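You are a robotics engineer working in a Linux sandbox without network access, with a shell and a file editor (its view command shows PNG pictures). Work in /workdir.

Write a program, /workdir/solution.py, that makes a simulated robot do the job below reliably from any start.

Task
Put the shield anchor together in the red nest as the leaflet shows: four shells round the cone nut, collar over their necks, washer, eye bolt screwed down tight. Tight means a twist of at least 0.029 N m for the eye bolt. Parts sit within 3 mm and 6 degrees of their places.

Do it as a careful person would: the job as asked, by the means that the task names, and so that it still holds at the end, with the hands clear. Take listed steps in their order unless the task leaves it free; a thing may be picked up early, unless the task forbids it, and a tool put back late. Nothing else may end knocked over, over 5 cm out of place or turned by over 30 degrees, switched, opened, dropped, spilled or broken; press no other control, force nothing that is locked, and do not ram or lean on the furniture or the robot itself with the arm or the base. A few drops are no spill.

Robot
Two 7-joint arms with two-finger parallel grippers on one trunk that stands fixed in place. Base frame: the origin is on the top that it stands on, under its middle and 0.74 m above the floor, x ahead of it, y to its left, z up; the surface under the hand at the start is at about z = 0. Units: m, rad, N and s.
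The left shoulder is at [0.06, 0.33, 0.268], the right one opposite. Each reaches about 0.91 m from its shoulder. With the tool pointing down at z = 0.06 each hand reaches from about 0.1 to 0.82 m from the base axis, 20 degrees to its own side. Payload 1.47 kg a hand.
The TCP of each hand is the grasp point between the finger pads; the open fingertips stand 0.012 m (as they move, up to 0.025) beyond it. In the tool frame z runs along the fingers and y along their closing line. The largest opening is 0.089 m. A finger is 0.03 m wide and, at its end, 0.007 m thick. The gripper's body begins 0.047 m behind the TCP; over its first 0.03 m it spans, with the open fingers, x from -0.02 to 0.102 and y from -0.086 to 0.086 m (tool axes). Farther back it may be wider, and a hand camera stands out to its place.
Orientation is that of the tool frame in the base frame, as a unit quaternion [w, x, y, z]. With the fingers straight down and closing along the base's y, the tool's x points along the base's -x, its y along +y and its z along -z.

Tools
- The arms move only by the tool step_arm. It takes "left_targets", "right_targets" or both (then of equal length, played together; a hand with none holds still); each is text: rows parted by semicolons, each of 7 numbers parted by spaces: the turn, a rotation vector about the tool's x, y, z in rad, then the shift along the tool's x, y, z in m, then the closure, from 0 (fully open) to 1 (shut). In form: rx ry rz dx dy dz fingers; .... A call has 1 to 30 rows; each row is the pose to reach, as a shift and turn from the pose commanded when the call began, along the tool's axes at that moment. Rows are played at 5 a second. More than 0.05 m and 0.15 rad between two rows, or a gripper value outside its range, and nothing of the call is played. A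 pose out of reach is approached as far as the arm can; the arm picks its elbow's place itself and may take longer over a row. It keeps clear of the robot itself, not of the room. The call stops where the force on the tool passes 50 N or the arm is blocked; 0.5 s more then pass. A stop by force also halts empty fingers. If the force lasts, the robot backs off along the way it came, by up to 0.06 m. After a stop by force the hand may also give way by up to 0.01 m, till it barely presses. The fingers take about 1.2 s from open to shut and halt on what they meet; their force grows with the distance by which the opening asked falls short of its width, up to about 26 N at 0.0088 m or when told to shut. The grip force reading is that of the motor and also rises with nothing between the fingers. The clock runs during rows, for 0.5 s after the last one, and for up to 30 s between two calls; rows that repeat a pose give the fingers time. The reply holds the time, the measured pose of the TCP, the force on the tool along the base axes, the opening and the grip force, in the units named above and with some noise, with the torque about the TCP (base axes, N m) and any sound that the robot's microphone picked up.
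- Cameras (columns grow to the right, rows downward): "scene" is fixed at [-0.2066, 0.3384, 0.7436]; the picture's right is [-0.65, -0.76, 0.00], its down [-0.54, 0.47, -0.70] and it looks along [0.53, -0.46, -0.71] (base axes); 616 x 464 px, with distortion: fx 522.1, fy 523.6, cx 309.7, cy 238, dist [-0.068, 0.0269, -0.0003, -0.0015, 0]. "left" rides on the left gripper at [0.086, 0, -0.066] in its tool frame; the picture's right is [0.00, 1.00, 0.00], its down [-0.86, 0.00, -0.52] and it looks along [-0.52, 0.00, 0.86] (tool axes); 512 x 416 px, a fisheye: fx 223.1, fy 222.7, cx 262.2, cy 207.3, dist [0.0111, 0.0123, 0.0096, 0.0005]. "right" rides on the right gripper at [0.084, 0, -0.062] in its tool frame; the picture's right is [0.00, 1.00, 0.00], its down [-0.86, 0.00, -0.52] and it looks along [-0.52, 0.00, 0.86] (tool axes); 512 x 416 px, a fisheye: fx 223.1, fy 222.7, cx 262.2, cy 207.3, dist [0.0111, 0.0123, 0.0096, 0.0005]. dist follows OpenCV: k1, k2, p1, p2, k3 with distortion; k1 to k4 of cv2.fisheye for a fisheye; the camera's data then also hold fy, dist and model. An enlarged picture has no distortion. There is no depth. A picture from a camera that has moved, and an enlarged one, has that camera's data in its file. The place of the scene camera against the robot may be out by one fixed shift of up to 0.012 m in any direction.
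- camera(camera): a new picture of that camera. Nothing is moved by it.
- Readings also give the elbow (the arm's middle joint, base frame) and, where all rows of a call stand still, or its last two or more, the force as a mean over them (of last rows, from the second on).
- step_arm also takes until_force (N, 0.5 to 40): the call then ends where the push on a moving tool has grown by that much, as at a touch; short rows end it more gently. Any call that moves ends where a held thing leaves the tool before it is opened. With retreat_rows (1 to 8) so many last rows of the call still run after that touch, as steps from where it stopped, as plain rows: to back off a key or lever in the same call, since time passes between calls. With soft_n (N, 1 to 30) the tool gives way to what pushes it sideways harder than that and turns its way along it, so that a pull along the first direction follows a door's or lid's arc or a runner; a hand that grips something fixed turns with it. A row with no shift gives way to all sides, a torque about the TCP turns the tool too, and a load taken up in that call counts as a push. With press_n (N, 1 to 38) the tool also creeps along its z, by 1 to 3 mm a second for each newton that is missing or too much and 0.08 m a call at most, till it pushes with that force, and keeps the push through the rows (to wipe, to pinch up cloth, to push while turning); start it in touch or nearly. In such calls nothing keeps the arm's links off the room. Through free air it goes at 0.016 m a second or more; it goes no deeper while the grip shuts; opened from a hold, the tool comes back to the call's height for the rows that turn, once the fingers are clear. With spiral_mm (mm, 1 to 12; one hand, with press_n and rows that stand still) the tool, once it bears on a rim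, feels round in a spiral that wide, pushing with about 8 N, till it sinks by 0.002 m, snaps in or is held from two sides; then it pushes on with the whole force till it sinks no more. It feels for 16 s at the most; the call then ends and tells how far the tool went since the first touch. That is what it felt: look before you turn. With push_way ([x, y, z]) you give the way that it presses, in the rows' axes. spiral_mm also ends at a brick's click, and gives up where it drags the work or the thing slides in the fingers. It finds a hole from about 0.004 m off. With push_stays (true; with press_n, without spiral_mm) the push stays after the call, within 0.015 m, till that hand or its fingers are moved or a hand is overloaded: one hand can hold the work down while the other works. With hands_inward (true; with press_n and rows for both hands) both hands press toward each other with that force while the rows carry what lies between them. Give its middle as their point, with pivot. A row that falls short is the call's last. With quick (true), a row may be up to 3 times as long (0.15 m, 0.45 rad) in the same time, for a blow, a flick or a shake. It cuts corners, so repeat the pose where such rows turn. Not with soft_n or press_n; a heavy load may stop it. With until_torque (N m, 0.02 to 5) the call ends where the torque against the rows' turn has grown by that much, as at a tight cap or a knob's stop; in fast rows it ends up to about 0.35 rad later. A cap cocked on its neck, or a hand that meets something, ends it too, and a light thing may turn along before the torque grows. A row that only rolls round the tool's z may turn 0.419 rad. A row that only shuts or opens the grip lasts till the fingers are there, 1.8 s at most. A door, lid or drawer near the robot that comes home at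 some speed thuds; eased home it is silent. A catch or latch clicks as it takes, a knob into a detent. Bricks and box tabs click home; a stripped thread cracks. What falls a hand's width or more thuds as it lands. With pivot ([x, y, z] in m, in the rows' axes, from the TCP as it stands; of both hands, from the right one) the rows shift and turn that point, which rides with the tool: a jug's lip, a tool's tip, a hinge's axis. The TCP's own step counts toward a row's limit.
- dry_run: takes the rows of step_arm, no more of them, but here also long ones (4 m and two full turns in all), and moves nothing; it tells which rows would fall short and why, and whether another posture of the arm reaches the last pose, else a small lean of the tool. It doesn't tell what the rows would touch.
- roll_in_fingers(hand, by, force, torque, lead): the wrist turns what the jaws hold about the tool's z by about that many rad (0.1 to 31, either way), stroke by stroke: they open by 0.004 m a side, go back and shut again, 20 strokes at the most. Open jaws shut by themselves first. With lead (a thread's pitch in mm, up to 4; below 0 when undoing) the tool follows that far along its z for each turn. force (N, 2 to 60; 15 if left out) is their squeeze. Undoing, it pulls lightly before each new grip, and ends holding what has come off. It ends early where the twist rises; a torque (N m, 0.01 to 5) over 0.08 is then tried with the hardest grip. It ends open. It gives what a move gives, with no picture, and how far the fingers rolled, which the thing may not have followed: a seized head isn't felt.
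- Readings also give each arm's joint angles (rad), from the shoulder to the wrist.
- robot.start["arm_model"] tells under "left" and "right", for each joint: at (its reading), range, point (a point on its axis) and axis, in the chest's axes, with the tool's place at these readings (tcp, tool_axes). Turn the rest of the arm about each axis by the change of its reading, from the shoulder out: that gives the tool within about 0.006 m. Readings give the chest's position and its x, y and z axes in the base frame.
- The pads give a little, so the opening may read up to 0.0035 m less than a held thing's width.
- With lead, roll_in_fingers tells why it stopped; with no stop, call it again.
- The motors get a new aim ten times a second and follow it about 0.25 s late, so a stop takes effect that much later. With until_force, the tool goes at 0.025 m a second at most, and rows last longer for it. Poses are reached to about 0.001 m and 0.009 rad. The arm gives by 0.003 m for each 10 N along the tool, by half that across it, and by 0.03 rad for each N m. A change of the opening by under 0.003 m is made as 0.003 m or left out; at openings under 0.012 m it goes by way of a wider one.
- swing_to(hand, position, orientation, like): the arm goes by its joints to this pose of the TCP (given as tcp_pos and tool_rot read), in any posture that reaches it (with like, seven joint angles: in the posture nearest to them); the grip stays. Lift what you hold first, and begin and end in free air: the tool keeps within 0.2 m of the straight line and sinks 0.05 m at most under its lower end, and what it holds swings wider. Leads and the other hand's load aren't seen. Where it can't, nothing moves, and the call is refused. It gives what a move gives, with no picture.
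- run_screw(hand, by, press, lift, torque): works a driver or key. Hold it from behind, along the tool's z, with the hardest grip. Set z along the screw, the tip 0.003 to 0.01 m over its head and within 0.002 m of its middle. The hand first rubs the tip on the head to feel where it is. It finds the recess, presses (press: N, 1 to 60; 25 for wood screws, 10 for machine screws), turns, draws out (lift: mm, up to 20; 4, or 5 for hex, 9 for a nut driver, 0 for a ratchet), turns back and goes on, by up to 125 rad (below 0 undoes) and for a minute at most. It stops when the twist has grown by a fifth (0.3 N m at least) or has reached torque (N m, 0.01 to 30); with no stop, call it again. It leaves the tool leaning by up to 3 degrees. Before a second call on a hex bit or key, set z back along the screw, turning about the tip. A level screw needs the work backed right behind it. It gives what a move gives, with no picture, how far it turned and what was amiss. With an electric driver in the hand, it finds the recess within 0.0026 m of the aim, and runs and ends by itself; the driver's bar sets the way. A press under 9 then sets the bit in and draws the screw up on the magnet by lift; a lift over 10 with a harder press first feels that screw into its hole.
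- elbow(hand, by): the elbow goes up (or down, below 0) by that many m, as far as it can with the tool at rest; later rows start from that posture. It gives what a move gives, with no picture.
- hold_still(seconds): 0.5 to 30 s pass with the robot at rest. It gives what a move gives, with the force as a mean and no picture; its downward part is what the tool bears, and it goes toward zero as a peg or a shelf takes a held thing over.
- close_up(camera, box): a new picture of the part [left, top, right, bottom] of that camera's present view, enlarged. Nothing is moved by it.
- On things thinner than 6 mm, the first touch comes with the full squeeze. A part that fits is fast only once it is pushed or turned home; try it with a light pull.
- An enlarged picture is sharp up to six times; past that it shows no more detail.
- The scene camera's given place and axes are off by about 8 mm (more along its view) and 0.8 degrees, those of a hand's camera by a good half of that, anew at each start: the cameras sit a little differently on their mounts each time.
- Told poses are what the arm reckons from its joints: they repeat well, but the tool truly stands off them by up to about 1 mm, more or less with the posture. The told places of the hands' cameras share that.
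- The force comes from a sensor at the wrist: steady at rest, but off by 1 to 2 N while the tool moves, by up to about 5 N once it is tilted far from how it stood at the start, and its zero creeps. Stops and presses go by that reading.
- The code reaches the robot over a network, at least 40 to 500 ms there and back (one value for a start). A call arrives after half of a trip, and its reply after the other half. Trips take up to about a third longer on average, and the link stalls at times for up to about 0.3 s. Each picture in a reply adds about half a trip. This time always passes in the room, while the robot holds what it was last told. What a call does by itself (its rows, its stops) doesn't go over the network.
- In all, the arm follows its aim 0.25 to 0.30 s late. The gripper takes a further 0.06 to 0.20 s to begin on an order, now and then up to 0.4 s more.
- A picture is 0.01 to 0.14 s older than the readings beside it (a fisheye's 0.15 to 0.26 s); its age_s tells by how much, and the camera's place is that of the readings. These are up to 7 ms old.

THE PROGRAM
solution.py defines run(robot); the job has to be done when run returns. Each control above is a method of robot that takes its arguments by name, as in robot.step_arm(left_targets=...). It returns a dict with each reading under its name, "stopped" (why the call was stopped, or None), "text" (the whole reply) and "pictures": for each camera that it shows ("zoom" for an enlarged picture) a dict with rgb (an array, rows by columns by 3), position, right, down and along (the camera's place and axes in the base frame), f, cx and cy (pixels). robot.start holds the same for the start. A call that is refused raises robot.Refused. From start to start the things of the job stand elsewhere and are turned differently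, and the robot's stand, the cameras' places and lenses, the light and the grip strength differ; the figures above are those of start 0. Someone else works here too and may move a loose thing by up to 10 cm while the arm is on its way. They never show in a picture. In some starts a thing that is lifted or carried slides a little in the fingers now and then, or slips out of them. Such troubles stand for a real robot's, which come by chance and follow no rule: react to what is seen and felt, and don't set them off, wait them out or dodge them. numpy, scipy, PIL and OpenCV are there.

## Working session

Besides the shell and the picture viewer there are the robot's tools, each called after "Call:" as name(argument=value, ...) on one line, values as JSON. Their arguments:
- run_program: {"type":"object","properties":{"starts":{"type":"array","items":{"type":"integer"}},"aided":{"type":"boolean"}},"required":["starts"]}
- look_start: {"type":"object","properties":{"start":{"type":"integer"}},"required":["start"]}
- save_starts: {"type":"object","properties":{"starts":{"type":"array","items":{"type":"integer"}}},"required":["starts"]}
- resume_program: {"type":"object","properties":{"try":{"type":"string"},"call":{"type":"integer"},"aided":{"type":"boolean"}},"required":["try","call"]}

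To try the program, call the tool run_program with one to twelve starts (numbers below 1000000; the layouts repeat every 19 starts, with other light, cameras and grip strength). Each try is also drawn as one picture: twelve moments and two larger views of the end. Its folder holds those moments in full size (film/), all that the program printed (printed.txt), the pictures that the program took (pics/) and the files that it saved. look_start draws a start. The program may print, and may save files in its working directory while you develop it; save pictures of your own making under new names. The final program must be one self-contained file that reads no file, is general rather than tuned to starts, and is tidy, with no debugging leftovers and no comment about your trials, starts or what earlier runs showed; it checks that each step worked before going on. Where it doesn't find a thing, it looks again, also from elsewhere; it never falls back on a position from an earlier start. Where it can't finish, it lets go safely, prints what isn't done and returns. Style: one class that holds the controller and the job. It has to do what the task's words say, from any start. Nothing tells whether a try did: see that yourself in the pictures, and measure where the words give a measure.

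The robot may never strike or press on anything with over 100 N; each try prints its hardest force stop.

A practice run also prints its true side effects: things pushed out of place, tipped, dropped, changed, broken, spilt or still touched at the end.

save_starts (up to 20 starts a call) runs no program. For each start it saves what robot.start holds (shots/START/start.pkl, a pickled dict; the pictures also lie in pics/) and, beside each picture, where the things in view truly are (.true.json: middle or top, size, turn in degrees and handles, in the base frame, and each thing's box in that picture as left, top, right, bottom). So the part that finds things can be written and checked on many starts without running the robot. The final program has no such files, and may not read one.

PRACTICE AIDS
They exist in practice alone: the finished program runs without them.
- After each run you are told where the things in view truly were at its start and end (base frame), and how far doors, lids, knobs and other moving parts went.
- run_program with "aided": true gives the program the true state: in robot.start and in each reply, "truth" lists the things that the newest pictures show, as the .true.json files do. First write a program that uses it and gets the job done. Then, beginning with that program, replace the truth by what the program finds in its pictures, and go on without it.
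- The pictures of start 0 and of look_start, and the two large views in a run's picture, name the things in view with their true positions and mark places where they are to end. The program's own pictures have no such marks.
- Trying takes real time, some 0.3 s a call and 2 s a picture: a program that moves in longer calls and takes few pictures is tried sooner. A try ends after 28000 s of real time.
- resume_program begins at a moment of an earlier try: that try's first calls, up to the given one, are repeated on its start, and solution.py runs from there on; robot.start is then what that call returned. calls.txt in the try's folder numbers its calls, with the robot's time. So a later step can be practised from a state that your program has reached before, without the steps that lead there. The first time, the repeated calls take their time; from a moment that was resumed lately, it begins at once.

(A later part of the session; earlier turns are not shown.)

```bash
cd /workdir; sed -n 401,801p src/p5_job.py
```

```text
    def approach(self, part, hands):
        """Brings a hand over the part and looks at it from there, until the best grip stays the same."""
        giver, plan = self.holder(part), None
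        twins = part.kind.twins if part.kind is not SHELL or abs(part.pose[2, 2]) < 0.7 else ()
        slack = 1.5 if giver and part.kind is SHELL else 3
        for _ in range(4):
            earlier, obstacles = plan, self.known(part) + [giver] * bool(giver)
            plan = self.best(self.grip_plans(part, hands), obstacles, 1 if earlier else 0.2)
            if plan is None or earlier and earlier.hand is plan.hand and apart(plan.hand.pose, plan.poses[0]) < 25:
                break
            if not giver:
                self.park(plan.hand.other)
            self.travel(plan.hand, plan.poses[0], plan.opening)
            self.locate(plan.hand, part, slack, () if earlier else twins)
        return plan

    def take(self, plan):
        """Shuts the hand on the part, and lifts it or has the other hand let go."""
        hand, part, giver = plan.hand, plan.part, self.holder(plan.part)
        self.set_fingers(hand, plan.opening)
        self.settle(hand, plan.poses[0])
        if self.feel(hand, backed(plan.poses[-1], 10), 5) or self.feel(hand, plan.poses[-1], 2.5):
            raise RuntimeError(f'the fingers met something on the way to the {part.name}')
        self.locate(hand, part, 1.5)
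        tip = (0, 0, fingertip(plan.width))
        goal = frame(carry(part.pose @ plan.grip, tip) - carry(plan.poses[-1], tip)) @ plan.poses[-1]
        self.settle(hand, backed(goal, 2))
        if self.feel(hand, backed(goal, -2 * plan.shallow), 1):
            self.settle(hand, backed(hand.pose, 0.2 + abs(fingertip(plan.width) - fingertip(plan.opening))))
        self.set_fingers(hand, 0)
        if not (3 if part.kind is SHELL else plan.width - PAD_GIVE) < hand.width < plan.width + 2.5:
            self.set_fingers(hand, plan.opening)
            raise RuntimeError(f'the fingers did not shut on the {part.name}')
        if giver:
            self.release(giver, 110)
        hand.load, hand.end, hand.held_width, hand.hold = part, plan.end, plan.width, inverse(plan.grip)
        part.seated = False
        if not giver:
            if self.feel(hand, backed(hand.pose, 35), 5, 15):
                hand.load = None
                raise RuntimeError(f'the {part.name} is caught on something')
            self.play(hand, straight(hand.pose, plan.poses[0], 25))
            self.tuck_in(hand)

    def release(self, hand, retreat):
        hand.load = None
        if not hand.opening:
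            self.set_fingers(hand, max(12.5, hand.width + 8, hand.held_width + 8))
        self.play(hand, straight(hand.pose, backed(hand.pose, 12), 6) + straight(backed(hand.pose, 12), backed(hand.pose, retreat), 25))

    def drag_out(self, part):
        """Sets the shut fingertips on a part that no grip can get at, and draws it towards the open."""
        plans, obstacles, spot = [], self.known(part), middle(part) + (0, 0, 3)
        for way in SPINS[::2]:
            shifts = frame(np.outer((0, 10, 25, 40), (np.cos(way), np.sin(way), 0)))
            gaps = distance_to(obstacles, carry(shifts, surface([part]) + (0, 0, 1)), 25).min(1)
            for heading, tilt in grid(SPINS[::2], (-0.3, 0, 0.3)) if gaps.min() > gaps[0] - 1 else ():
                pose = backed(downward(spot, heading) @ frame(turn=(tilt, 0, 0)), fingertip(0))
                plans += [Record(hand=hand, opening=0, poses=[backed(pose, 120), backed(pose, 50), *shifts @ pose], shift=shifts[-1],
                                 cost=strain(hand, pose) + tilt ** 2 + (25 - gaps[1:].mean()) / 5) for hand in self.hands]
        self.park(*self.hands)
        plan = self.choose(plans, obstacles)
        self.travel(plan.hand, plan.poses[0])
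        self.locate(plan.hand, part, 3)
        hand, touch = plan.hand, frame(middle(part) - spot) @ plan.poses[2]
        self.set_fingers(hand, 0)
        self.settle(hand, backed(touch, 50))
        if self.feel(hand, backed(touch, 20), 5) or self.feel(hand, backed(touch, -2), 2):
            self.play(hand, [hand.pose] * 3 + straight(hand.pose, plan.shift @ hand.pose, 3), press_n=5)
        self.play(hand, straight(hand.pose, backed(hand.pose, 100), 20))

    def pick_up(self, part):
        """Takes the part; if only an awkward grip or none can be had, gets it into the open first."""
        for _ in range(4):
            if part.pose is None:
                self.survey(part)
            self.park(*self.hands)
            plan = self.approach(part, self.hands)
            if plan is None:
                self.drag_out(part)
            else:
                self.take(plan)
                if plan.end != 'any':
                    return
                self.put_down(plan.hand)
            part.pose = None
        raise RuntimeError(f'the {part.name} gives no good grip')

    def hand_over(self, part):
        """One hand holds the part out level across the table, and the other takes it by the top."""
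        giver, plans, tops = self.holder(part), [], top_grips(part)
        level = frame(turn=(0, -PI / 2, 0)) @ downward((0, 0, 0), PI * (giver.hold[0, 2] < -0.5))
        self.park(giver.other)
        for x, y, z, heading in grid((270, 320, 370), (-50, 10, 70, 130), (200, 250, 300), (1.45, 1.7, 1.95)):
            spot = np.array([x, y * giver.side, z])
            pose = frame(spot, (0, 0, -giver.side * heading)) @ level
            taking = min(stretch(giver.other, pose @ giver.hold @ each) for each in tops)
            over_nest = max(0, 1 - norm(spot[:2] - self.nest.pose[:2, 3]) / 100)
            plans.append(Record(hand=giver, opening=0, poses=[pose, backed(pose, 110)],
                                cost=3 * stretch(giver, pose) + taking + over_nest + z / 300))
        self.travel(giver, self.choose(plans, self.known(part)).poses[0])
        if part.kind is SHELL:
            self.inspect_shell(giver)
        plan = self.approach(part, [giver.other])
        if plan is None:
            raise RuntimeError(f'the {giver.other.name} hand cannot get at the top of the {part.name}')
        self.take(plan)
        self.park(giver)

    # ---- putting in

    def seat(self, part, spin):
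        """The pose in which the part belongs in the nest, turned by the spin."""
        return frame(self.nest.pose[:3, 3] + (0, 0, part.kind.seat), (0, 0, heading_of(self.nest.pose[:, 0]) + spin))

    def spins(self, part):
        """The turns with which the part may go in."""
        if part.kind is SHELL:
            return [spin for spin in SPINS[::6] if not any(shell.seated and shell.spin == spin for shell in self.shells)]
        return SPINS[::6] + WIND_UP if part is self.bolt else SPINS

    def entry(self, part, spin):
        """The pose from which the part goes down: centred on whatever it has to go over or into."""
        pose = raised(self.seat(part, spin), part.kind.entry)
        under = self.shells if part is self.collar else [self.collar] if part is self.washer else [self.washer] * (part is self.bolt)
        if under:
            pose[:2, 3] = np.mean([top(item)[:2] for item in under], 0)
        return pose

    def watch_seat(self, hand, part):
        focus = np.r_[self.nest.pose[:2, 3], 60 if part is self.nut else 110]
        self.watch(hand, focus, (60, 75, 90, 105, 120), (215, 260))

    def sight(self, hand, part, axes, slack):
        """Measures the part together with the nest and what is in it, from both hands."""
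        spots = [(np.r_[self.nest.pose[:2, 3], 35], 50)]
        if part.kind is not NUT:
            spots.append((np.r_[self.nest.pose[:2, 3], 125], 38))
        if part is self.bolt:
            spots.append((top(part) - (0, 0, 45), 55))
        views = [view for centre, radius in spots for view in self.look(hand, centre, radius)]
        views += self.look(hand.other, (spots[0][0] + top(part)) / 2, norm(top(part) - spots[0][0]) / 2 + 45, 1.5)
        below = [item for item in self.stack() if item is not part]
        others = self.known(part, self.nest, *below)
        for reaches, slackness in (((3, 2, 1.2), 1.5), ((1.2, 0.8, 0.6), 0.5)):
            before = self.nest.pose
            views = fit([loosened(self.nest, slackness, 0.001, 0.01, 0.1)], views, reaches, self.known(self.nest))
            for item in below:
                item.pose = self.nest.pose @ inverse(before) @ item.pose
        part.axes, part.slack = axes, np.array(slack)
        beside = [loosened(item, 0.5, 0.015, 0.03, 0.3, frame(item.pose[:3, 3])) for item in below]
        track(part, [loosened(self.nest, 0.3, 0.001, 0.003), *beside], views, others)

    def put_in(self, part):
        hand, sort = self.holder(part), part.kind
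        aside = frame((14 * (sort is SHELL), 0, 0))
        plans = []
        for spin in self.spins(part):
            poses = [raised(self.entry(part, spin) @ aside, 18), raised(self.seat(part, spin), sort.release)]
            poses = [pose @ inverse(hand.hold) for pose in poses]
            plans.append(Record(hand=hand, opening=0, poses=poses, spin=spin,
                                cost=strain(hand, poses[1]) - 0.25 * hand.side * poses[1][1, 0]))
        self.park(hand.other)
        plan = self.choose(plans, self.known(part, self.nest, *self.stack()))
        part.spin = plan.spin
        self.travel(hand, plan.poses[0])
        self.watch_seat(hand.other, part)
        for _ in range(3):
            self.sight(hand, part, hand.pose @ frame((0, 0, 15)), (2, 0.4, 2.5, 0.01, 0.06, 0.03))
            if part.match < 0.4:
                raise RuntimeError(f'the {part.name} is not to be seen in the fingers')
            hand.hold = inverse(hand.pose) @ part.pose
            tool = inverse(hand.hold)
            entry, foot = self.entry(part, plan.spin), carry(hand.hold, (0, 0, sort.shape.low[2]))
            self.settle(hand, entry @ aside @ tool, foot)
            if sort is SHELL:
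                self.feel(hand, entry @ tool, 1.5, 3)
                self.settle(hand, entry @ tool, foot)
            home = raised(self.seat(part, plan.spin), sort.release - 2 * (sort is not SHELL))
            if part is self.washer:
                home[:2, 3] = entry[:2, 3]
            self.feel(hand, home @ tool, 2, 8)
            if part.pose[2, 3] - self.seat(part, 0)[2, 3] < sort.release + 2:
                break
            self.play(hand, straight(hand.pose, entry @ tool, 8) + straight(entry @ tool, raised(entry @ aside, 18) @ tool, 8))
        else:
            raise RuntimeError(f'the {part.name} does not go in')
        self.release(hand, 45)
        self.check_seated(hand, part, 0.4)
        if not part.seated:
            raise RuntimeError(f'the {part.name} does not sit right')

    def check_seated(self, hand, part, least_match):
        seat = raised(self.seat(part, part.spin), part.kind.release * (part is self.bolt))
        part.pose = seat.copy()
        self.sight(hand, part, frame(seat[:3, 3]), (1, 1, 3, 0.015, 0.015, 0.04))
        offset = norm(middle(part) - carry(seat, part.kind.middle))
        part.seated = part.match > least_match and offset < 2.5 and part.pose[2, 2] > np.cos(0.08)

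    def install(self, part):
        if part.seated:
            return
        if not self.holder(part):
            self.pick_up(part)
        if self.holder(part).end != 'top':
            self.hand_over(part)
        self.put_in(part)

    # ---- screwing

    def eye_grip(self, hand):
        """The upright grip on the eye that leaves the wrist most room to turn it clockwise."""
        centre = self.bolt.pose[:3, 3] + (0, 0, 35 + fingertip(BOLT.grips[0].width))
        azimuth = heading_of(centre - hand.foot)
        twist = STROKE[0] - (STROKE[0] + azimuth - heading_of(self.bolt.pose[:, 0])) % PI
        return downward(centre, azimuth + twist)

    def reach_eye(self):
        """Brings the better placed hand down round the eye, open wide enough to roll past it."""
        plans = []
        self.park(*self.hands)
        for hand in self.hands:
            grip = self.eye_grip(hand)
            first = grip @ frame(turn=(0, 0, polar(hand, grip)[3] - STROKE[0]))
            poses = [backed(grip, 55), *helix(first, STROKE[0] - STROKE[1], 0, 0.3), grip]
            plans.append(Record(hand=hand, opening=WIDE, poses=poses, cost=stretch(hand, grip)))
        plan = self.choose(plans, self.known(*self.stack()))
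        self.travel(plan.hand, plan.poses[0], WIDE)
        self.bolt_gap(plan.hand)
        if self.feel(plan.hand, plan.poses[-1], 5):
            raise RuntimeError('the fingers met something on the way to the eye')
        return plan.hand

    def bolt_gap(self, hand):
        """Measures how far the bolt still stands over its seat."""
        self.sight(hand, self.bolt, frame(self.bolt.pose[:3, 3]), (1, 1, 3, 0.015, 0.015, 0.05))
        if self.bolt.match < 0.4:
            raise RuntimeError('the eye bolt is not to be seen in the nest')
        return self.bolt.pose[2, 3] - self.seat(self.bolt, 0)[2, 3]

    @staticmethod
    def roll_to(hand, twist):
        return helix(hand.pose, polar(hand, hand.pose)[3] - twist, 0, 0.4)

    def turn_eye(self, hand, angle, pitch=0, press=0):
        """Turns the eye clockwise, stroke by stroke, and tells the twist felt at the end of the last."""
        while angle > 0:
            grip = self.eye_grip(hand)
            start = polar(hand, grip)[3]
            stroke = min(angle, start - STROKE[1])
            angle -= stroke
            self.play(hand, self.roll_to(hand, start) + [grip])
            self.set_fingers(hand, 0)
            if abs(hand.width - BOLT.grips[0].width) > 2.5:
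                raise RuntimeError('the fingers did not shut on the eye')
            if press:
                self.play(hand, [hand.pose] * 5 + helix(hand.pose, stroke, pitch, 0.15), press_n=press)
            else:
                self.play(hand, helix(hand.pose, stroke, pitch, 0.25))
            torque = hand.torque[2]
            self.set_fingers(hand, WIDE)
            height = max(self.bolt.pose[2, 3] - pitch * stroke / (2 * PI), self.seat(self.bolt, 0)[2, 3])
            self.bolt.pose = frame((*self.bolt.pose[:2, 3], height), (0, 0, heading_of(grip[:, 0]) - stroke))
        return torque - hand.torque[2]

    def run_in(self, hand):
        gap = self.bolt_gap(hand)
        while gap > 0.7:
            self.turn_eye(hand, 2 * PI * min(gap + 0.5, 6.5) / PITCH, PITCH)
            gap, before = self.bolt_gap(hand), gap
            if gap > before - 0.3:
                break
        if gap > PITCH:
            raise RuntimeError('the eye bolt does not go down as it is turned')

    def tighten(self, hand):
        """The anchor turns freely in the nest, so the hand presses it down to turn against its friction."""
        twists = []
        for press in (12, 12, 12, 12, 15, 15, 18, 18):
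            twists.append(self.turn_eye(hand, 0.45, press=press))
            if len(twists) >= 3 and np.median(twists[-3:]) > 2 * TIGHT:
                return
        raise RuntimeError('the eye bolt does not come tight')

    def seam_turn(self, hand):
        """Rolls the camera round the anchor, and tells how far anticlockwise of the nest's corners the seams are."""
        seams, corner = 0, heading_of(self.nest.pose[:, 0]) + PI / 4
        twists = wrap(corner - polar(hand, hand.pose)[1], PI / 2) + np.arange(-2, 3) * PI / 2
        for twist in twists[abs(twists) < 2.5]:
            self.play(hand, self.roll_to(hand, twist))
            sleeve = loosened(thing('sleeve', SLEEVE, frame(self.nest.pose[:3, 3])), 2, 0.01, 0.001, 0.1)
            views = fit([sleeve], self.look(hand, middle(sleeve), 40), (2.5, 1.5, 0.8), [self.nest, self.bolt])
            seams += sum(seam_direction(sleeve, view) for view in views)
        if abs(seams) < 1.2:
            raise RuntimeError('the seams between the shells are not to be seen')
        return wrap(np.angle(seams) / 4 - corner, PI / 2)

    def square(self, hand):
        """Turns the tight anchor on until its seams and its eye stand as the leaflet shows them."""
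        for _ in range(5):
            turn = self.seam_turn(hand)
            eye = heading_of(self.bolt.pose[:, 0]) - heading_of(self.nest.pose[:, 1])
            if abs(wrap(eye - turn, PI)) > 1:
                turn += PI / 2
            if abs(turn) < 0.025:
                return
            self.turn_eye(hand, turn % PI - 0.01)
        raise RuntimeError('the anchor does not come square to the nest')

    def screw_down(self, bolt):
        hand = self.reach_eye()
        self.run_in(hand)
        self.tighten(hand)
        self.square(hand)
        if self.bolt_gap(hand) > PITCH:
            raise RuntimeError(f'the {bolt.name} stands over its seat')
        self.release(hand, 60)

    # ---- the whole job

    def put_down(self, hand):
        """Sets the hand's load down on a free spot of the table, as low as it will go."""
        plans, points = [], surface(self.bodies(hand, 0))
        for x, y, twist, lean in grid(np.arange(150, 451, 50), np.arange(-300, 301, 50), (-PI / 2, PI / 2), LEANS):
            pose = downward((x, y, 0), heading_of((x, y) - hand.foot[:2]) + twist) @ frame(turn=(0, lean, 0))
            pose = raised(pose, -carry(pose, points)[:, 2].min())
            height = carry(pose @ hand.hold, hand.load.kind.middle)[2]
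            plans.append(Record(hand=hand, opening=0, poses=[raised(pose, 130), raised(pose, 60), pose],
                                cost=strain(hand, pose) + height / 12 + np.hypot(x - 320, y) / 400))
        self.park(hand.other)
        plan = self.choose(plans, self.known(hand.load))
        self.travel(hand, plan.poses[0])
        self.feel(hand, raised(plan.poses[-1], -3), 4)
        self.release(hand, 60)

    def draw_back(self):
        """Takes empty hands away from whatever they were at."""
        for hand in self.hands:
            self.tuck_in(hand)
            if not hand.load and hand.opening < OPEN:
                self.release(hand, np.clip(260 - hand.pose[2, 3], 60, 110))

    def recover(self, part, start_afresh):
        """Clears the hands after a trouble, and forgets where the part is unless it shows in the nest."""
        self.draw_back()
        if self.holder(part) and start_afresh:
            self.put_down(self.holder(part))
        if self.holder(part) or part.seated or self.nest.pose is None:
            return
        last_seen, part.pose = part.pose, None
        if last_seen is not None and norm(last_seen[:2, 3] - self.nest.pose[:2, 3]) < 35:
            self.park(*self.hands)
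            for hand in self.hands:
                self.watch_seat(hand, part)
            self.check_seated(self.hands[0], part, 0.6)
            if part.match <= 0.6:
                part.pose = None

    def persist(self, step, part):
        self.failed = []
        for attempt in range(11):
            self.chosen = []
            try:
                if attempt:
                    self.recover(part, attempt % 3 == 0)
                return step(part)
            except (RuntimeError, self.robot.Refused) as trouble:
                print(f'Trying again, since {trouble}.')
                self.failed += self.chosen
        raise RuntimeError(f'the {part.name} gives trouble again and again')

    def clear_hands(self):
        self.draw_back()
        for hand in self.hands:
            if hand.load:
                self.put_down(hand)
        self.park(*self.hands)

    def run(self):
        steps = [(self.install, part, f'put in the {part.name}') for part in self.parts]
        steps.append((self.screw_down, self.bolt, 'screw the eye bolt down tight'))
        try:
            for hand in self.hands:
                self.play(hand, straight(hand.pose, raised(hand.pose, max(0, 320 - hand.pose[2, 3]))))
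            for hand in self.hands:
                self.swing_home(hand)
            while steps:
                self.persist(*steps[0][:2])
                steps.pop(0)
            print('The shield anchor is together and its eye bolt is tight.')
        except (RuntimeError, self.robot.Refused) as trouble:
            print(f'Stopped, since {trouble}. Not done:', ', '.join(words for _, _, words in steps))
        try:
            self.clear_hands()
        except (RuntimeError, self.robot.Refused) as trouble:
            print(f'The hands are not clear, since {trouble}.')


def run(robot):
    AnchorFitter(robot).run()
```

```bash
cd /workdir; cat src/p3_vision.py
```

```text
# ---------------------------------------------------------------------------- pictures

def camera_pose(picture):
    left, _, right = np.linalg.svd(np.array([picture[key] for key in ('right', 'down', 'along')]).T)
    pose = frame(1000 * np.array(picture['position']))
    pose[:3, :3] = left @ right
    return pose


def project(lens, camera, points):
    """The pixels at which a camera in this pose shows the points."""
    x, y, z = np.moveaxis(carry(inverse(camera), points), -1, 0)
    side = np.maximum(np.hypot(x, y), 1e-9)
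    angle = np.minimum(np.arctan2(side, z), 1.5)
    if lens.get('model') == 'fisheye':
        scale = angle * np.polyval([*lens['dist'][::-1], 1], angle ** 2) / side
    else:
        scale = np.tan(angle) / side
    return np.stack([lens['cx'] + lens['f'] * x * scale,
                     lens['cy'] + lens.get('fy', lens['f']) * y * scale], -1)


def features(rgb):
    """Brightness, redness and yellowness, as logarithms so that the exposure drops out."""
    red, green, blue = np.moveaxis(np.log(cv2.GaussianBlur(rgb.astype(np.float32), (0, 0), 0.8) + 20), -1, 0)
    return np.dstack([(red + green + blue) / 3, 2 * (red - green), 2 * (green - blue)])


def inside(view, pixels, margin=4):
    size = np.array(view.image.shape[1::-1])
    return np.all((pixels > margin) & (pixels < size - 1 - margin), -1)


def outline(edges, eye):
    """The edge points as they show from the eye, which is given in the shape's own axes."""
    place, along, radius = edges[:, :3], edges[:, 3:6], edges[:, 6:]
    towards = eye[..., None, :] - place
    towards -= along * np.sum(towards * along, -1, keepdims=True)
    lean = np.clip(radius / norm(towards, axis=-1, keepdims=True), -1, 1)
    towards = unit(towards)
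    return place + radius * (lean * towards + np.sqrt(1 - lean ** 2) * np.cross(along, towards))


def hidden(things, eye, points):
    """Which of the points the things hide from the eye."""
    steps = np.cumsum(np.minimum(0.4 * 1.2 ** np.arange(48), 6))
    reach = np.minimum(steps, norm(eye - points, axis=1)[:, None] - 55)
    samples = points[:, None] + unit(eye - points)[:, None] * reach[..., None]
    return distance_to(things, samples, 0).min(1) < -0.15


def visible_edges(thing, view, others=()):
    eye = view.camera[:3, 3]
    points = carry(thing.pose, outline(thing.shape.edges, carry(inverse(thing.pose), eye)))
    shown = inside(view, project(view.lens, view.camera, points))
    shown[shown] = ~hidden([thing, *others], eye, points[shown])
    return thing.shape.edges[shown]


def edge_pixels(view, edges, pose):
    """Place, pixel and normal in the picture of each edge point, for a pose or a stack of them."""
    eye = (inverse(pose) @ view.camera)[..., :3, 3]
    local = outline(edges, eye)
    points = carry(pose, local)
    pixels = project(view.lens, view.camera, points)
    along = unit(project(view.lens, view.camera, carry(pose, local + 0.1 * edges[:, 3:6])) - pixels)
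    return points, pixels, along[..., ::-1] * (1, -1)


def nearest_edge(image, pixels, normals, reach):
    """Offset along each normal, in pixels, and weight of the likeliest edge within the reach."""
    offsets = np.arange(-reach - 1, reach + 1.01, 0.5)
    across = pixels[:, None] + normals[:, None] * offsets[:, None]
    along = normals[:, None, ::-1] * (1, -1)
    profile = np.mean([cv2.remap(image, (across + step * along).astype(np.float32), None, cv2.INTER_LINEAR,
                                 borderMode=cv2.BORDER_REPLICATE) for step in (-2, 0, 2)], 0)
    slope = norm(profile[:, 2:] - profile[:, :-2], axis=2)
    before, middle, after, offsets = slope[:, :-2], slope[:, 1:-1], slope[:, 2:], offsets[2:-2]
    merit = ((middle >= before) & (middle >= after)) * np.sqrt(middle) * np.exp(-0.7 * (offsets / reach) ** 2)
    best = np.arange(len(pixels)), merit.argmax(1)
    bend = np.minimum(before[best] - 2 * middle[best] + after[best], -1e-6)
    offset = offsets[best[1]] + np.clip(0.25 * (before[best] - after[best]) / bend, -0.5, 0.5)
    return offset, np.clip((middle[best] - 0.015) / 0.06, 0, 1) * (merit[best] > 0)


def fit(things, views, reaches, others=()):
    """Moves the things so that their edges fall on those in the views.

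    A thing gives way by about its slack, three lengths and three angles in the frame that
    it names as its axes, and each view by about its drift. The reaches say, round by round,
    how far in mm to look for an edge. Each thing is told its match: the share of its
    visible edges that were found. The views are given back as shifted.
    """
    count = 6 * len(things)
    stiffness = np.concatenate([thing.slack for thing in things] + [[view.drift] * 3 for view in views]) ** -2.0
    total = np.zeros(len(stiffness))
    pivots = [thing.axes.copy() for thing in things]
    starts = [thing.pose.copy() for thing in things]
    views = [Record(**{**vars(view), 'camera': view.camera.copy()}) for view in views]
    for thing in things:
        thing.match = thing.seen = 0
    for reach in reaches:
        rows = []
        for j, view in enumerate(views):
            for i, thing in enumerate(things):
                edges = visible_edges(thing, view, [*things[:i], *things[i + 1:], *others, *view.hands])
                if not len(edges):
                    continue
                points, pixels, normals = edge_pixels(view, edges, thing.pose)
                moves = project(view.lens, view.camera, points + 0.01 * np.eye(3)[:, None]) - pixels
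                pull = np.sum(moves * normals, -1).T / 0.01
                scale = np.median(norm(pull, axis=1))
                span = np.clip(round(reach * scale), 2, 40)
                offset, weight = nearest_edge(view.image, pixels, normals, span)
                axes, centre = pivots[i][:3, :3], carry(pivots[i], total[6 * i:6 * i + 3])
                slopes = np.zeros((len(points), len(total)))
                slopes[:, 6 * i:6 * i + 6] = np.c_[pull @ axes, np.cross(points - centre, pull) @ axes]
                slopes[:, count + 3 * j:count + 3 * j + 3] = -pull
                one = np.ones(len(points))
                rows.append((slopes, offset, weight, one * max(0.7, span / 5), one * max(1.0, 0.3 * scale), one * i))
        if not rows:
            break
        slopes, offset, weight, width, tolerance, owner = (np.concatenate(column) for column in zip(*rows))
        step = np.zeros(len(total))
        for _ in range(10):
            trust = weight / (1 + ((offset - slopes @ step) / width) ** 2) / (2 * width) ** 2
            step = np.linalg.solve(slopes.T @ (slopes * trust[:, None]) + np.diag(stiffness),
                                   slopes.T @ (trust * offset) - stiffness * total)
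        total += step
        for j, view in enumerate(views):
            view.camera[:3, 3] += step[count + 3 * j:count + 3 * j + 3]
        found = (abs(offset - slopes @ step) < tolerance) & (weight > 0.15)
        for i, thing in enumerate(things):
            change = frame(total[6 * i:6 * i + 3], total[6 * i + 3:6 * i + 6])
            thing.pose = pivots[i] @ change @ inverse(pivots[i]) @ starts[i]
            thing.seen = np.sum(owner == i)
            thing.match = found[owner == i].sum() / max(thing.seen, 1)
    return views


def edge_field(view, blur):
    """Per pixel, how clear an edge is near, with its direction as twice the angle."""
    blur = 1.5 ** max(0, round(np.log(blur) / np.log(1.5)))
    if blur not in view.fields:
        x, y = (cv2.Sobel(view.image, -1, *order, scale=1 / 8) for order in ((1, 0), (0, 1)))
        field = np.dstack([np.sum(x * x - y * y, 2), np.sum(2 * x * y, 2)])
        field /= norm(field, axis=2, keepdims=True) + 0.03 ** 2
        field[view.blind] = 0
        field = cv2.GaussianBlur(field, (0, 0), blur) * np.hypot(1, blur / 1.5)
        view.fields[blur] = (field / np.maximum(norm(field, axis=2, keepdims=True), 1)).astype(np.float16)
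    return view.fields[blur]


def look_up(view, image, pixels):
    """The image's values at the pixels, and zero outside the picture."""
    shown = inside(view, pixels, 1)
    column, row = np.moveaxis(np.where(shown[..., None], pixels + 0.5, 0).astype(int), -1, 0)
    values = image[row, column]
    values[~shown] = 0
    return values


def edge_score(poses, views, edges, blur):
    """For each pose, how well the edges given per view lie on edges there, to within the blur in mm."""
    if len(poses) > 400:
        return np.concatenate([edge_score(half, views, edges, blur) for half in np.array_split(poses, 2)])
    score = np.zeros(len(poses))
    for view, some in zip(views, edges):
        if len(some):
            points, pixels, normals = edge_pixels(view, some[::len(some) // 120 + 1], poses)
            scale = view.lens['f'] / norm(points[0].mean(0) - view.camera[:3, 3])
            field = look_up(view, edge_field(view, blur * scale), pixels)
            x, y = np.moveaxis(normals, -1, 0)
            score += np.mean(field[..., 0] * (x * x - y * y) + field[..., 1] * 2 * x * y, 1)
    return score


def lengthwise(edges):
    return abs(edges[:, 5]) > 0.7


def telling(sort, edges):
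    """The edges to go by. A shell's long sides say little of where it ends, so its cross edges get an equal say."""
    groups = edges[lengthwise(edges)], edges[~lengthwise(edges)]
    if sort is SHELL and all(map(len, groups)):
        return np.vstack([group[np.arange(40) * len(group) // 40] for group in groups])
    return edges


def align(item, views, others=(), count=300):
    """Brings a thing near its edges from as far off as its slack, by trying ever closer poses."""
    random = np.random.default_rng(0)
    edges = [telling(item.kind, visible_edges(item, view, [*others, *view.hands])) for view in views]
    blur = max(item.slack[:3].max(), item.slack[3:5].max() * item.kind.size / 2) * (300 / count) ** (1 / 4)
    twists = np.zeros((1, 6))
    for share in (1, 0.5, 0.25, 0.12):
        twists = np.vstack([twists, random.choice(twists, count) + random.normal(0, share * item.slack, (count, 6))])
        poses = item.axes @ frame(twists[:, :3], twists[:, 3:]) @ inverse(item.axes) @ item.pose
        score = edge_score(poses, views, edges, 0.3 * share * blur)
        order = np.argsort(0.004 * np.sum((twists / item.slack) ** 2, 1) - score / len(views))
        twists = twists[order[:count // 25]]
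    item.pose = poses[order[0]]


def prove(item, views, reaches, others, beside=()):
    """Fits a thing and those beside it, and lowers a match that rests on the grain of the pictures, since true
    edges also run the model's way, or on a shell's long sides alone."""
    views = fit([item, *beside], views, reaches, others)
    edges = [visible_edges(item, view, [*beside, *others, *view.hands]) for view in views]

    def clarity(edges):
        scores = [edge_score(item.pose[None], [view], [some], 0.15)[0] * len(some) for view, some in zip(views, edges)]
        return sum(scores) / max(sum(map(len, edges)), 1)

    item.match = min(item.match, 0.1 + clarity(edges))
    if item.kind is SHELL:
        item.match = min(item.match, 0.28 + clarity([some[~lengthwise(some)] for some in edges]))


def try_twins(item, turns, views, others):
    """Turns a thing about its middle, if it fits better so."""
    for pose in [turned(item.pose, item.kind, turn) for turn in turns]:
        twin = loosened(thing('', item.kind, pose), 1.5, 0.1)
        align(twin, views, others)
        prove(twin, views, (2, 1.5, 1, 0.8), others)
        if twin.match > item.match + 0.03:
            adopt(item, twin)


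def track(item, beside, views, others):
    """Fits a thing and those beside it; if it does not match, looks for it three times as far round."""
    start, slack, outcomes = item.pose, item.slack, []
    item.match = 0
    for widening in (1, 3) if views else ():
        item.pose, item.slack = start, widening * slack
        align(item, views, [*beside, *others], 300 * widening)
        prove(item, views, (2, 1.2, 0.8, 0.5), others, beside)
        outcomes.append((item.match, item.pose))
        item.match, item.pose = max(outcomes, key=lambda outcome: outcome[0])
        if item.match > 0.55:
            break


def colour_map(view, colour, others):
    """Per pixel of a wide view: 1 for that colour, -1 for the bare table, 0 for the rest and the others."""
    pixels = project(view.lens, view.camera, grid(np.arange(50, 400, 10), np.arange(-420, 420, 10), [0]))
    samples = look_up(view, view.image, pixels)
    table = np.median(samples[samples[:, 0] > 0.85 * np.percentile(samples[:, 0], 90)], 0)
    bright, red, yellow = np.moveaxis(view.image - table, -1, 0)
    own = red > 0.6 if colour == 'red' else (red > 0.11) & (red < 0.7)
    bare = (abs(red) < 0.07) & (yellow > -0.15) & (bright > -0.7)
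    covered = np.zeros(own.shape, np.uint8)
    covered[round(0.78 * len(covered)):] = 1                      # the gripper's own body
    for item in others:
        pixels = edge_pixels(view, item.shape.edges, item.pose)[1]
        cv2.fillConvexPoly(covered, cv2.convexHull(np.round(pixels).astype(np.int32)), 1)
    return (own * 1.0 - bare) * (cv2.dilate(covered, np.ones((3, 3))) == 0)


def evidence(views, maps, points):
    """From -1 to 1: whether the views agree that something of the maps' colour is at the points."""
    if len(points) > 20000:
        return np.concatenate([evidence(views, maps, half) for half in np.array_split(points, 2)])
    votes = np.array([look_up(view, image, project(view.lens, view.camera, points))
                      for view, image in zip(views, maps)])
    return np.clip((votes.sum(0) + np.minimum(votes, 0).sum(0)) / np.maximum(abs(votes).sum(0), 2), -1, 1)


def brass_patches(views, others):
    """Places on the table, each as an array of cells and a height, at which some small unknown brass thing is."""
    maps = [colour_map(view, 'brass', others) for view in views]
    cells = np.stack(np.meshgrid(np.arange(-150, 650, 3.0), np.arange(-500, 520, 3.0), indexing='ij'), -1)
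    taken = np.zeros(cells.shape[:2], bool)
    for height in (4, 17):
        points = np.dstack([cells, np.full(taken.shape, height)])
        taken |= (evidence(views, maps, points) > 0.55) & (distance_to(others, points, 4) > 3)
    count, labels = cv2.connectedComponents(cv2.dilate(taken.astype(np.uint8), np.ones((5, 5))))
    for label in range(1, count):
        if 6 < taken[labels == label].sum() < 900:
            patch = cells[labels == label]
            yield patch, 140 if evidence(views, maps, np.insert(patch, 2, 70, 1)).max() > 0.55 else 20


def refine(item, views, others):
    """Fits a thing that is roughly known, first as it lies and then with leave to tilt."""
    step = item.kind.step
    align(loosened(item, step, 0.002, step / item.kind.size, 0.2), views, others)
    fit([loosened(item, step, 0.002, 0.2, 0.2)], views, (step, step / 2, step / 3), others)
    if hasattr(item.kind, 'seat') and item.match > 0.25:
        tilted = Record(**vars(item))
        align(loosened(tilted, 2, 4 / item.kind.size), views, others)
        fit([loosened(tilted, 2, 0.2)], views, (2, 1.5, 1), others)
        tilted.pose = raised(tilted.pose, -surface([tilted])[:, 2].min())
        fit([loosened(tilted, 2, 0.05, 0.1, 0.1)], views, (1.5, 1), others)
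        if tilted.match > item.match + 0.04:
            adopt(item, tilted)
        if item.kind is SHELL:
            prove(loosened(item, 0.5, 0.01), views, (1.5, 1), others)
        try_twins(item, item.kind.twins, views, others)
    return item


def guesses(sort, cells, views, others):
    """Ways in which such a thing may lie over the cells, and how well each agrees with the colours seen."""
    if sort.colour is None:
        poses = np.concatenate([frame(np.c_[cells, 0 * cells[:, 0]], (0, 0, heading))
                                for heading in np.arange(*sort.headings, sort.step / sort.size)])
        return poses, np.zeros(len(poses))
    maps = [colour_map(view, sort.colour, others) for view in views]
    poses = [np.zeros((0, 4, 4))]
    for rest in sort.rests:
        core = carry(rest, sort.body)
        core = core[np.argmin(norm(core[:, :2], axis=1) + 0.5 * core[:, 2])]
        points = np.c_[cells, np.full(len(cells), core[2])]
        points = points[evidence(views, maps, points) > 0.2]
        round_part = sort.round and abs(rest[2, 2]) > 0.9
        headings = [0] if round_part else np.arange(*sort.headings, 1.5 * sort.step / sort.size)
        poses += [frame(points, (0, 0, heading)) @ frame(-core) @ rest for heading in headings]
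    poses = np.concatenate(poses)
    for samples, keep in ((4, 10000), (12, 1500)):
        poses = poses[np.argsort(-evidence(views, maps, carry(poses, sort.body[:samples])).mean(1))[:keep]]
    body, halo = carry(poses, sort.body), carry(poses, sort.halo)
    score = np.where(distance_to(others, body, 0) < -1, -1, evidence(views, maps, body)).mean(1)
    score -= 0.5 * ((evidence(views, maps, halo) > 0.5) & (halo[..., 2] > 0)).mean(1)
    keep = np.argsort(-score)[:300]
    return poses[keep], score[keep]


def search(sort, cells, wide, close, others):
    """How such a thing best lies over the cells: guessed in the wide views, proved in the close ones."""
    poses, score = guesses(sort, cells, wide, others)
    found = []
    if len(poses):
        score += 2 * edge_score(poses, close, [sort.shape.edges] * len(close), sort.step / 2) / len(close)
    while len(found) < 4 and score.max(initial=0) > 0.1 and not any(item.match > 0.8 for item in found):
        best = poses[score.argmax()]
        found.append(refine(thing('', sort, best), close, others))
        found[-1].merit = found[-1].match + 0.3 * score.max()
        probe = sort.body[:, 2:] * (0, 0, 1) if sort.round else sort.body
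        score[norm(carry(poses, probe) - carry(best, probe), axis=-1).mean(1) < 3 * sort.step] = 0
    return max(found, key=lambda item: item.merit, default=Record(match=0, merit=0))


def without_edges_of(things, view):
    """The view, blind to the edges of these things."""
    blind = np.zeros(view.image.shape[:2], np.uint8)
    for item in things:
        edges = visible_edges(item, view, [other for other in things if other is not item])
        if len(edges):
            points, pixels, normals = edge_pixels(view, edges, item.pose)
            scale = view.lens['f'] / norm(points.mean(0) - view.camera[:3, 3])
            along = 5 * scale * normals[:, ::-1] * (1, -1)
            strokes = np.round(np.stack([pixels - along, pixels + along], 1)).astype(np.int32)
            cv2.polylines(blind, strokes, False, 1, round(2 * scale + 1))
    return Record(**{**vars(view), 'fields': {}, 'blind': blind > 0})


def search_aloft(sort, fixture, views, others):
    """How such a part best lies on or against the fixture: random poses, let down onto what is
    there, are bred for the edges that nothing else explains."""
    random, span = np.random.default_rng(0), fixture.kind.size + sort.size / 2
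    views = [fit([loosened(Record(**vars(fixture)), 0.01, 1e-4)], [view], (4, 2.5, 1.5))[0] for view in views]
    views = [without_edges_of(others, view) for view in views]
    corner, steps, levels = middle(fixture)[:2] - 180, np.arange(0, 360, 3), np.arange(1, 125, 2)
    filled = [distance_to(others, grid([corner[0] + x], corner[1] + steps, levels), 0) < 0 for x in steps]
    heights = (np.reshape(filled, (len(steps), len(steps), -1)) * (levels + 1)).max(-1)
    skin = random.choice(sort.shape.surface, 60)

    def let_down(poses):
        points = carry(poses, skin)
        cell = np.clip(np.round((points[..., :2] - corner) / 3).astype(int), 0, len(steps) - 1)
        poses[:, 2, 3] += (heights[cell[..., 0], cell[..., 1]] - points[..., 2]).max(1)
        return poses

    count = 24000
    places = middle(fixture) + random.uniform(-span, span, (count, 3))
    tilts = random.normal(0, 0.5, (count, 3)) * (random.random((count, 1)) < 0.7)
    poses = frame(places, random.uniform(-PI, PI, (count, 1)) * (0, 0, 1)) @ frame(turn=tilts) @ random.choice(sort.rests, count)
    edges = [random.choice(sort.shape.edges, 40)] * len(views)
    for blur, keep in ((3, 300), (2, 150), (1.3, 60), (0.9, 30), (0.6, 30)):
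        poses = np.concatenate([let_down(some) for some in np.array_split(poses, 10)])
        parents = poses[np.argsort(-edge_score(poses, views, edges, blur))[:keep]]
        pivots = frame(np.repeat(carry(parents, sort.middle[None])[:, 0], 20, 0))
        change = frame(random.normal(0, blur, (len(pivots), 3)), random.normal(0, blur / sort.size, (len(pivots), 3)))
        poses = np.concatenate([parents, pivots @ change @ inverse(pivots) @ np.repeat(parents, 20, 0)])
    found = loosened(thing('', sort, parents[0]), 2, 3 / sort.size)
    track(found, [], views, others)
    try_twins(found, sort.twins, views, others)
    return found


def brass_only(view):
    """The view, blind to all edges but those of brass things."""
    redness = cv2.GaussianBlur(view.image[..., 1], (0, 0), 1.5)
    brass = np.uint8(redness > np.percentile(redness, 25) + 0.16)
    return Record(**{**vars(view), 'fields': {}, 'blind': cv2.dilate(brass, np.ones((5, 5))) == 0})


def search_in_hand(hand, views):
    """How a shell best lies between the pads: it may have slid or swung, and be any way round."""
    found = [thing('', SHELL, hand.pose @ turned(hand.hold, SHELL, turn)) for turn in [(0, 0, 0), *SHELL.twins]]
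    for item in found:
        item.axes, item.slack = frame(middle(item), turn_of(hand.pose)), np.array([9, 0.7, 5, 0.2, 0.2, 0.005])
        align(item, views, count=4000)
        item.axes, item.slack = frame(middle(item), turn_of(hand.pose)), np.array([1.5, 0.7, 1.5, 0.1, 0.03, 0.005])
        track(item, [], views, [])
    return max(found, key=lambda item: item.match)


def has_room(item, others):
    """Whether the thing can be where it seems to be: not sunk in the table or in another thing."""
    sunk = distance_to(others, carry(item.pose, item.kind.body), 0) < -1
    return sunk.mean() < 0.15 and surface([item])[:, 2].min() > -5


def seam_direction(sleeve, view):
    """Where the seam that faces the camera lies: a complex number at four times its heading."""
    headings = heading_of(view.camera[:3, 3] - sleeve.pose[:3, 3]) + np.arange(-0.87, 0.87, 0.01)
    strips = grid([12.8], (-1.5, 0, 1.5), np.arange(55, 95, 2))
    points = carry(sleeve.pose @ frame(turn=headings[:, None] * (0, 0, 1)), strips)
    colours = look_up(view, view.image, project(view.lens, view.camera, points))
    left, centre, right = np.split(colours, 3, axis=1)
    contrast = np.sqrt(np.maximum(np.sum((centre - left) * (centre - right), -1), 0)).mean(1)
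    weights = np.maximum(contrast - 0.6 * contrast.max(), 0)
    return np.average(np.exp(4j * headings), weights=weights + 1e-9) * min(1, contrast.max() / 0.08)
```

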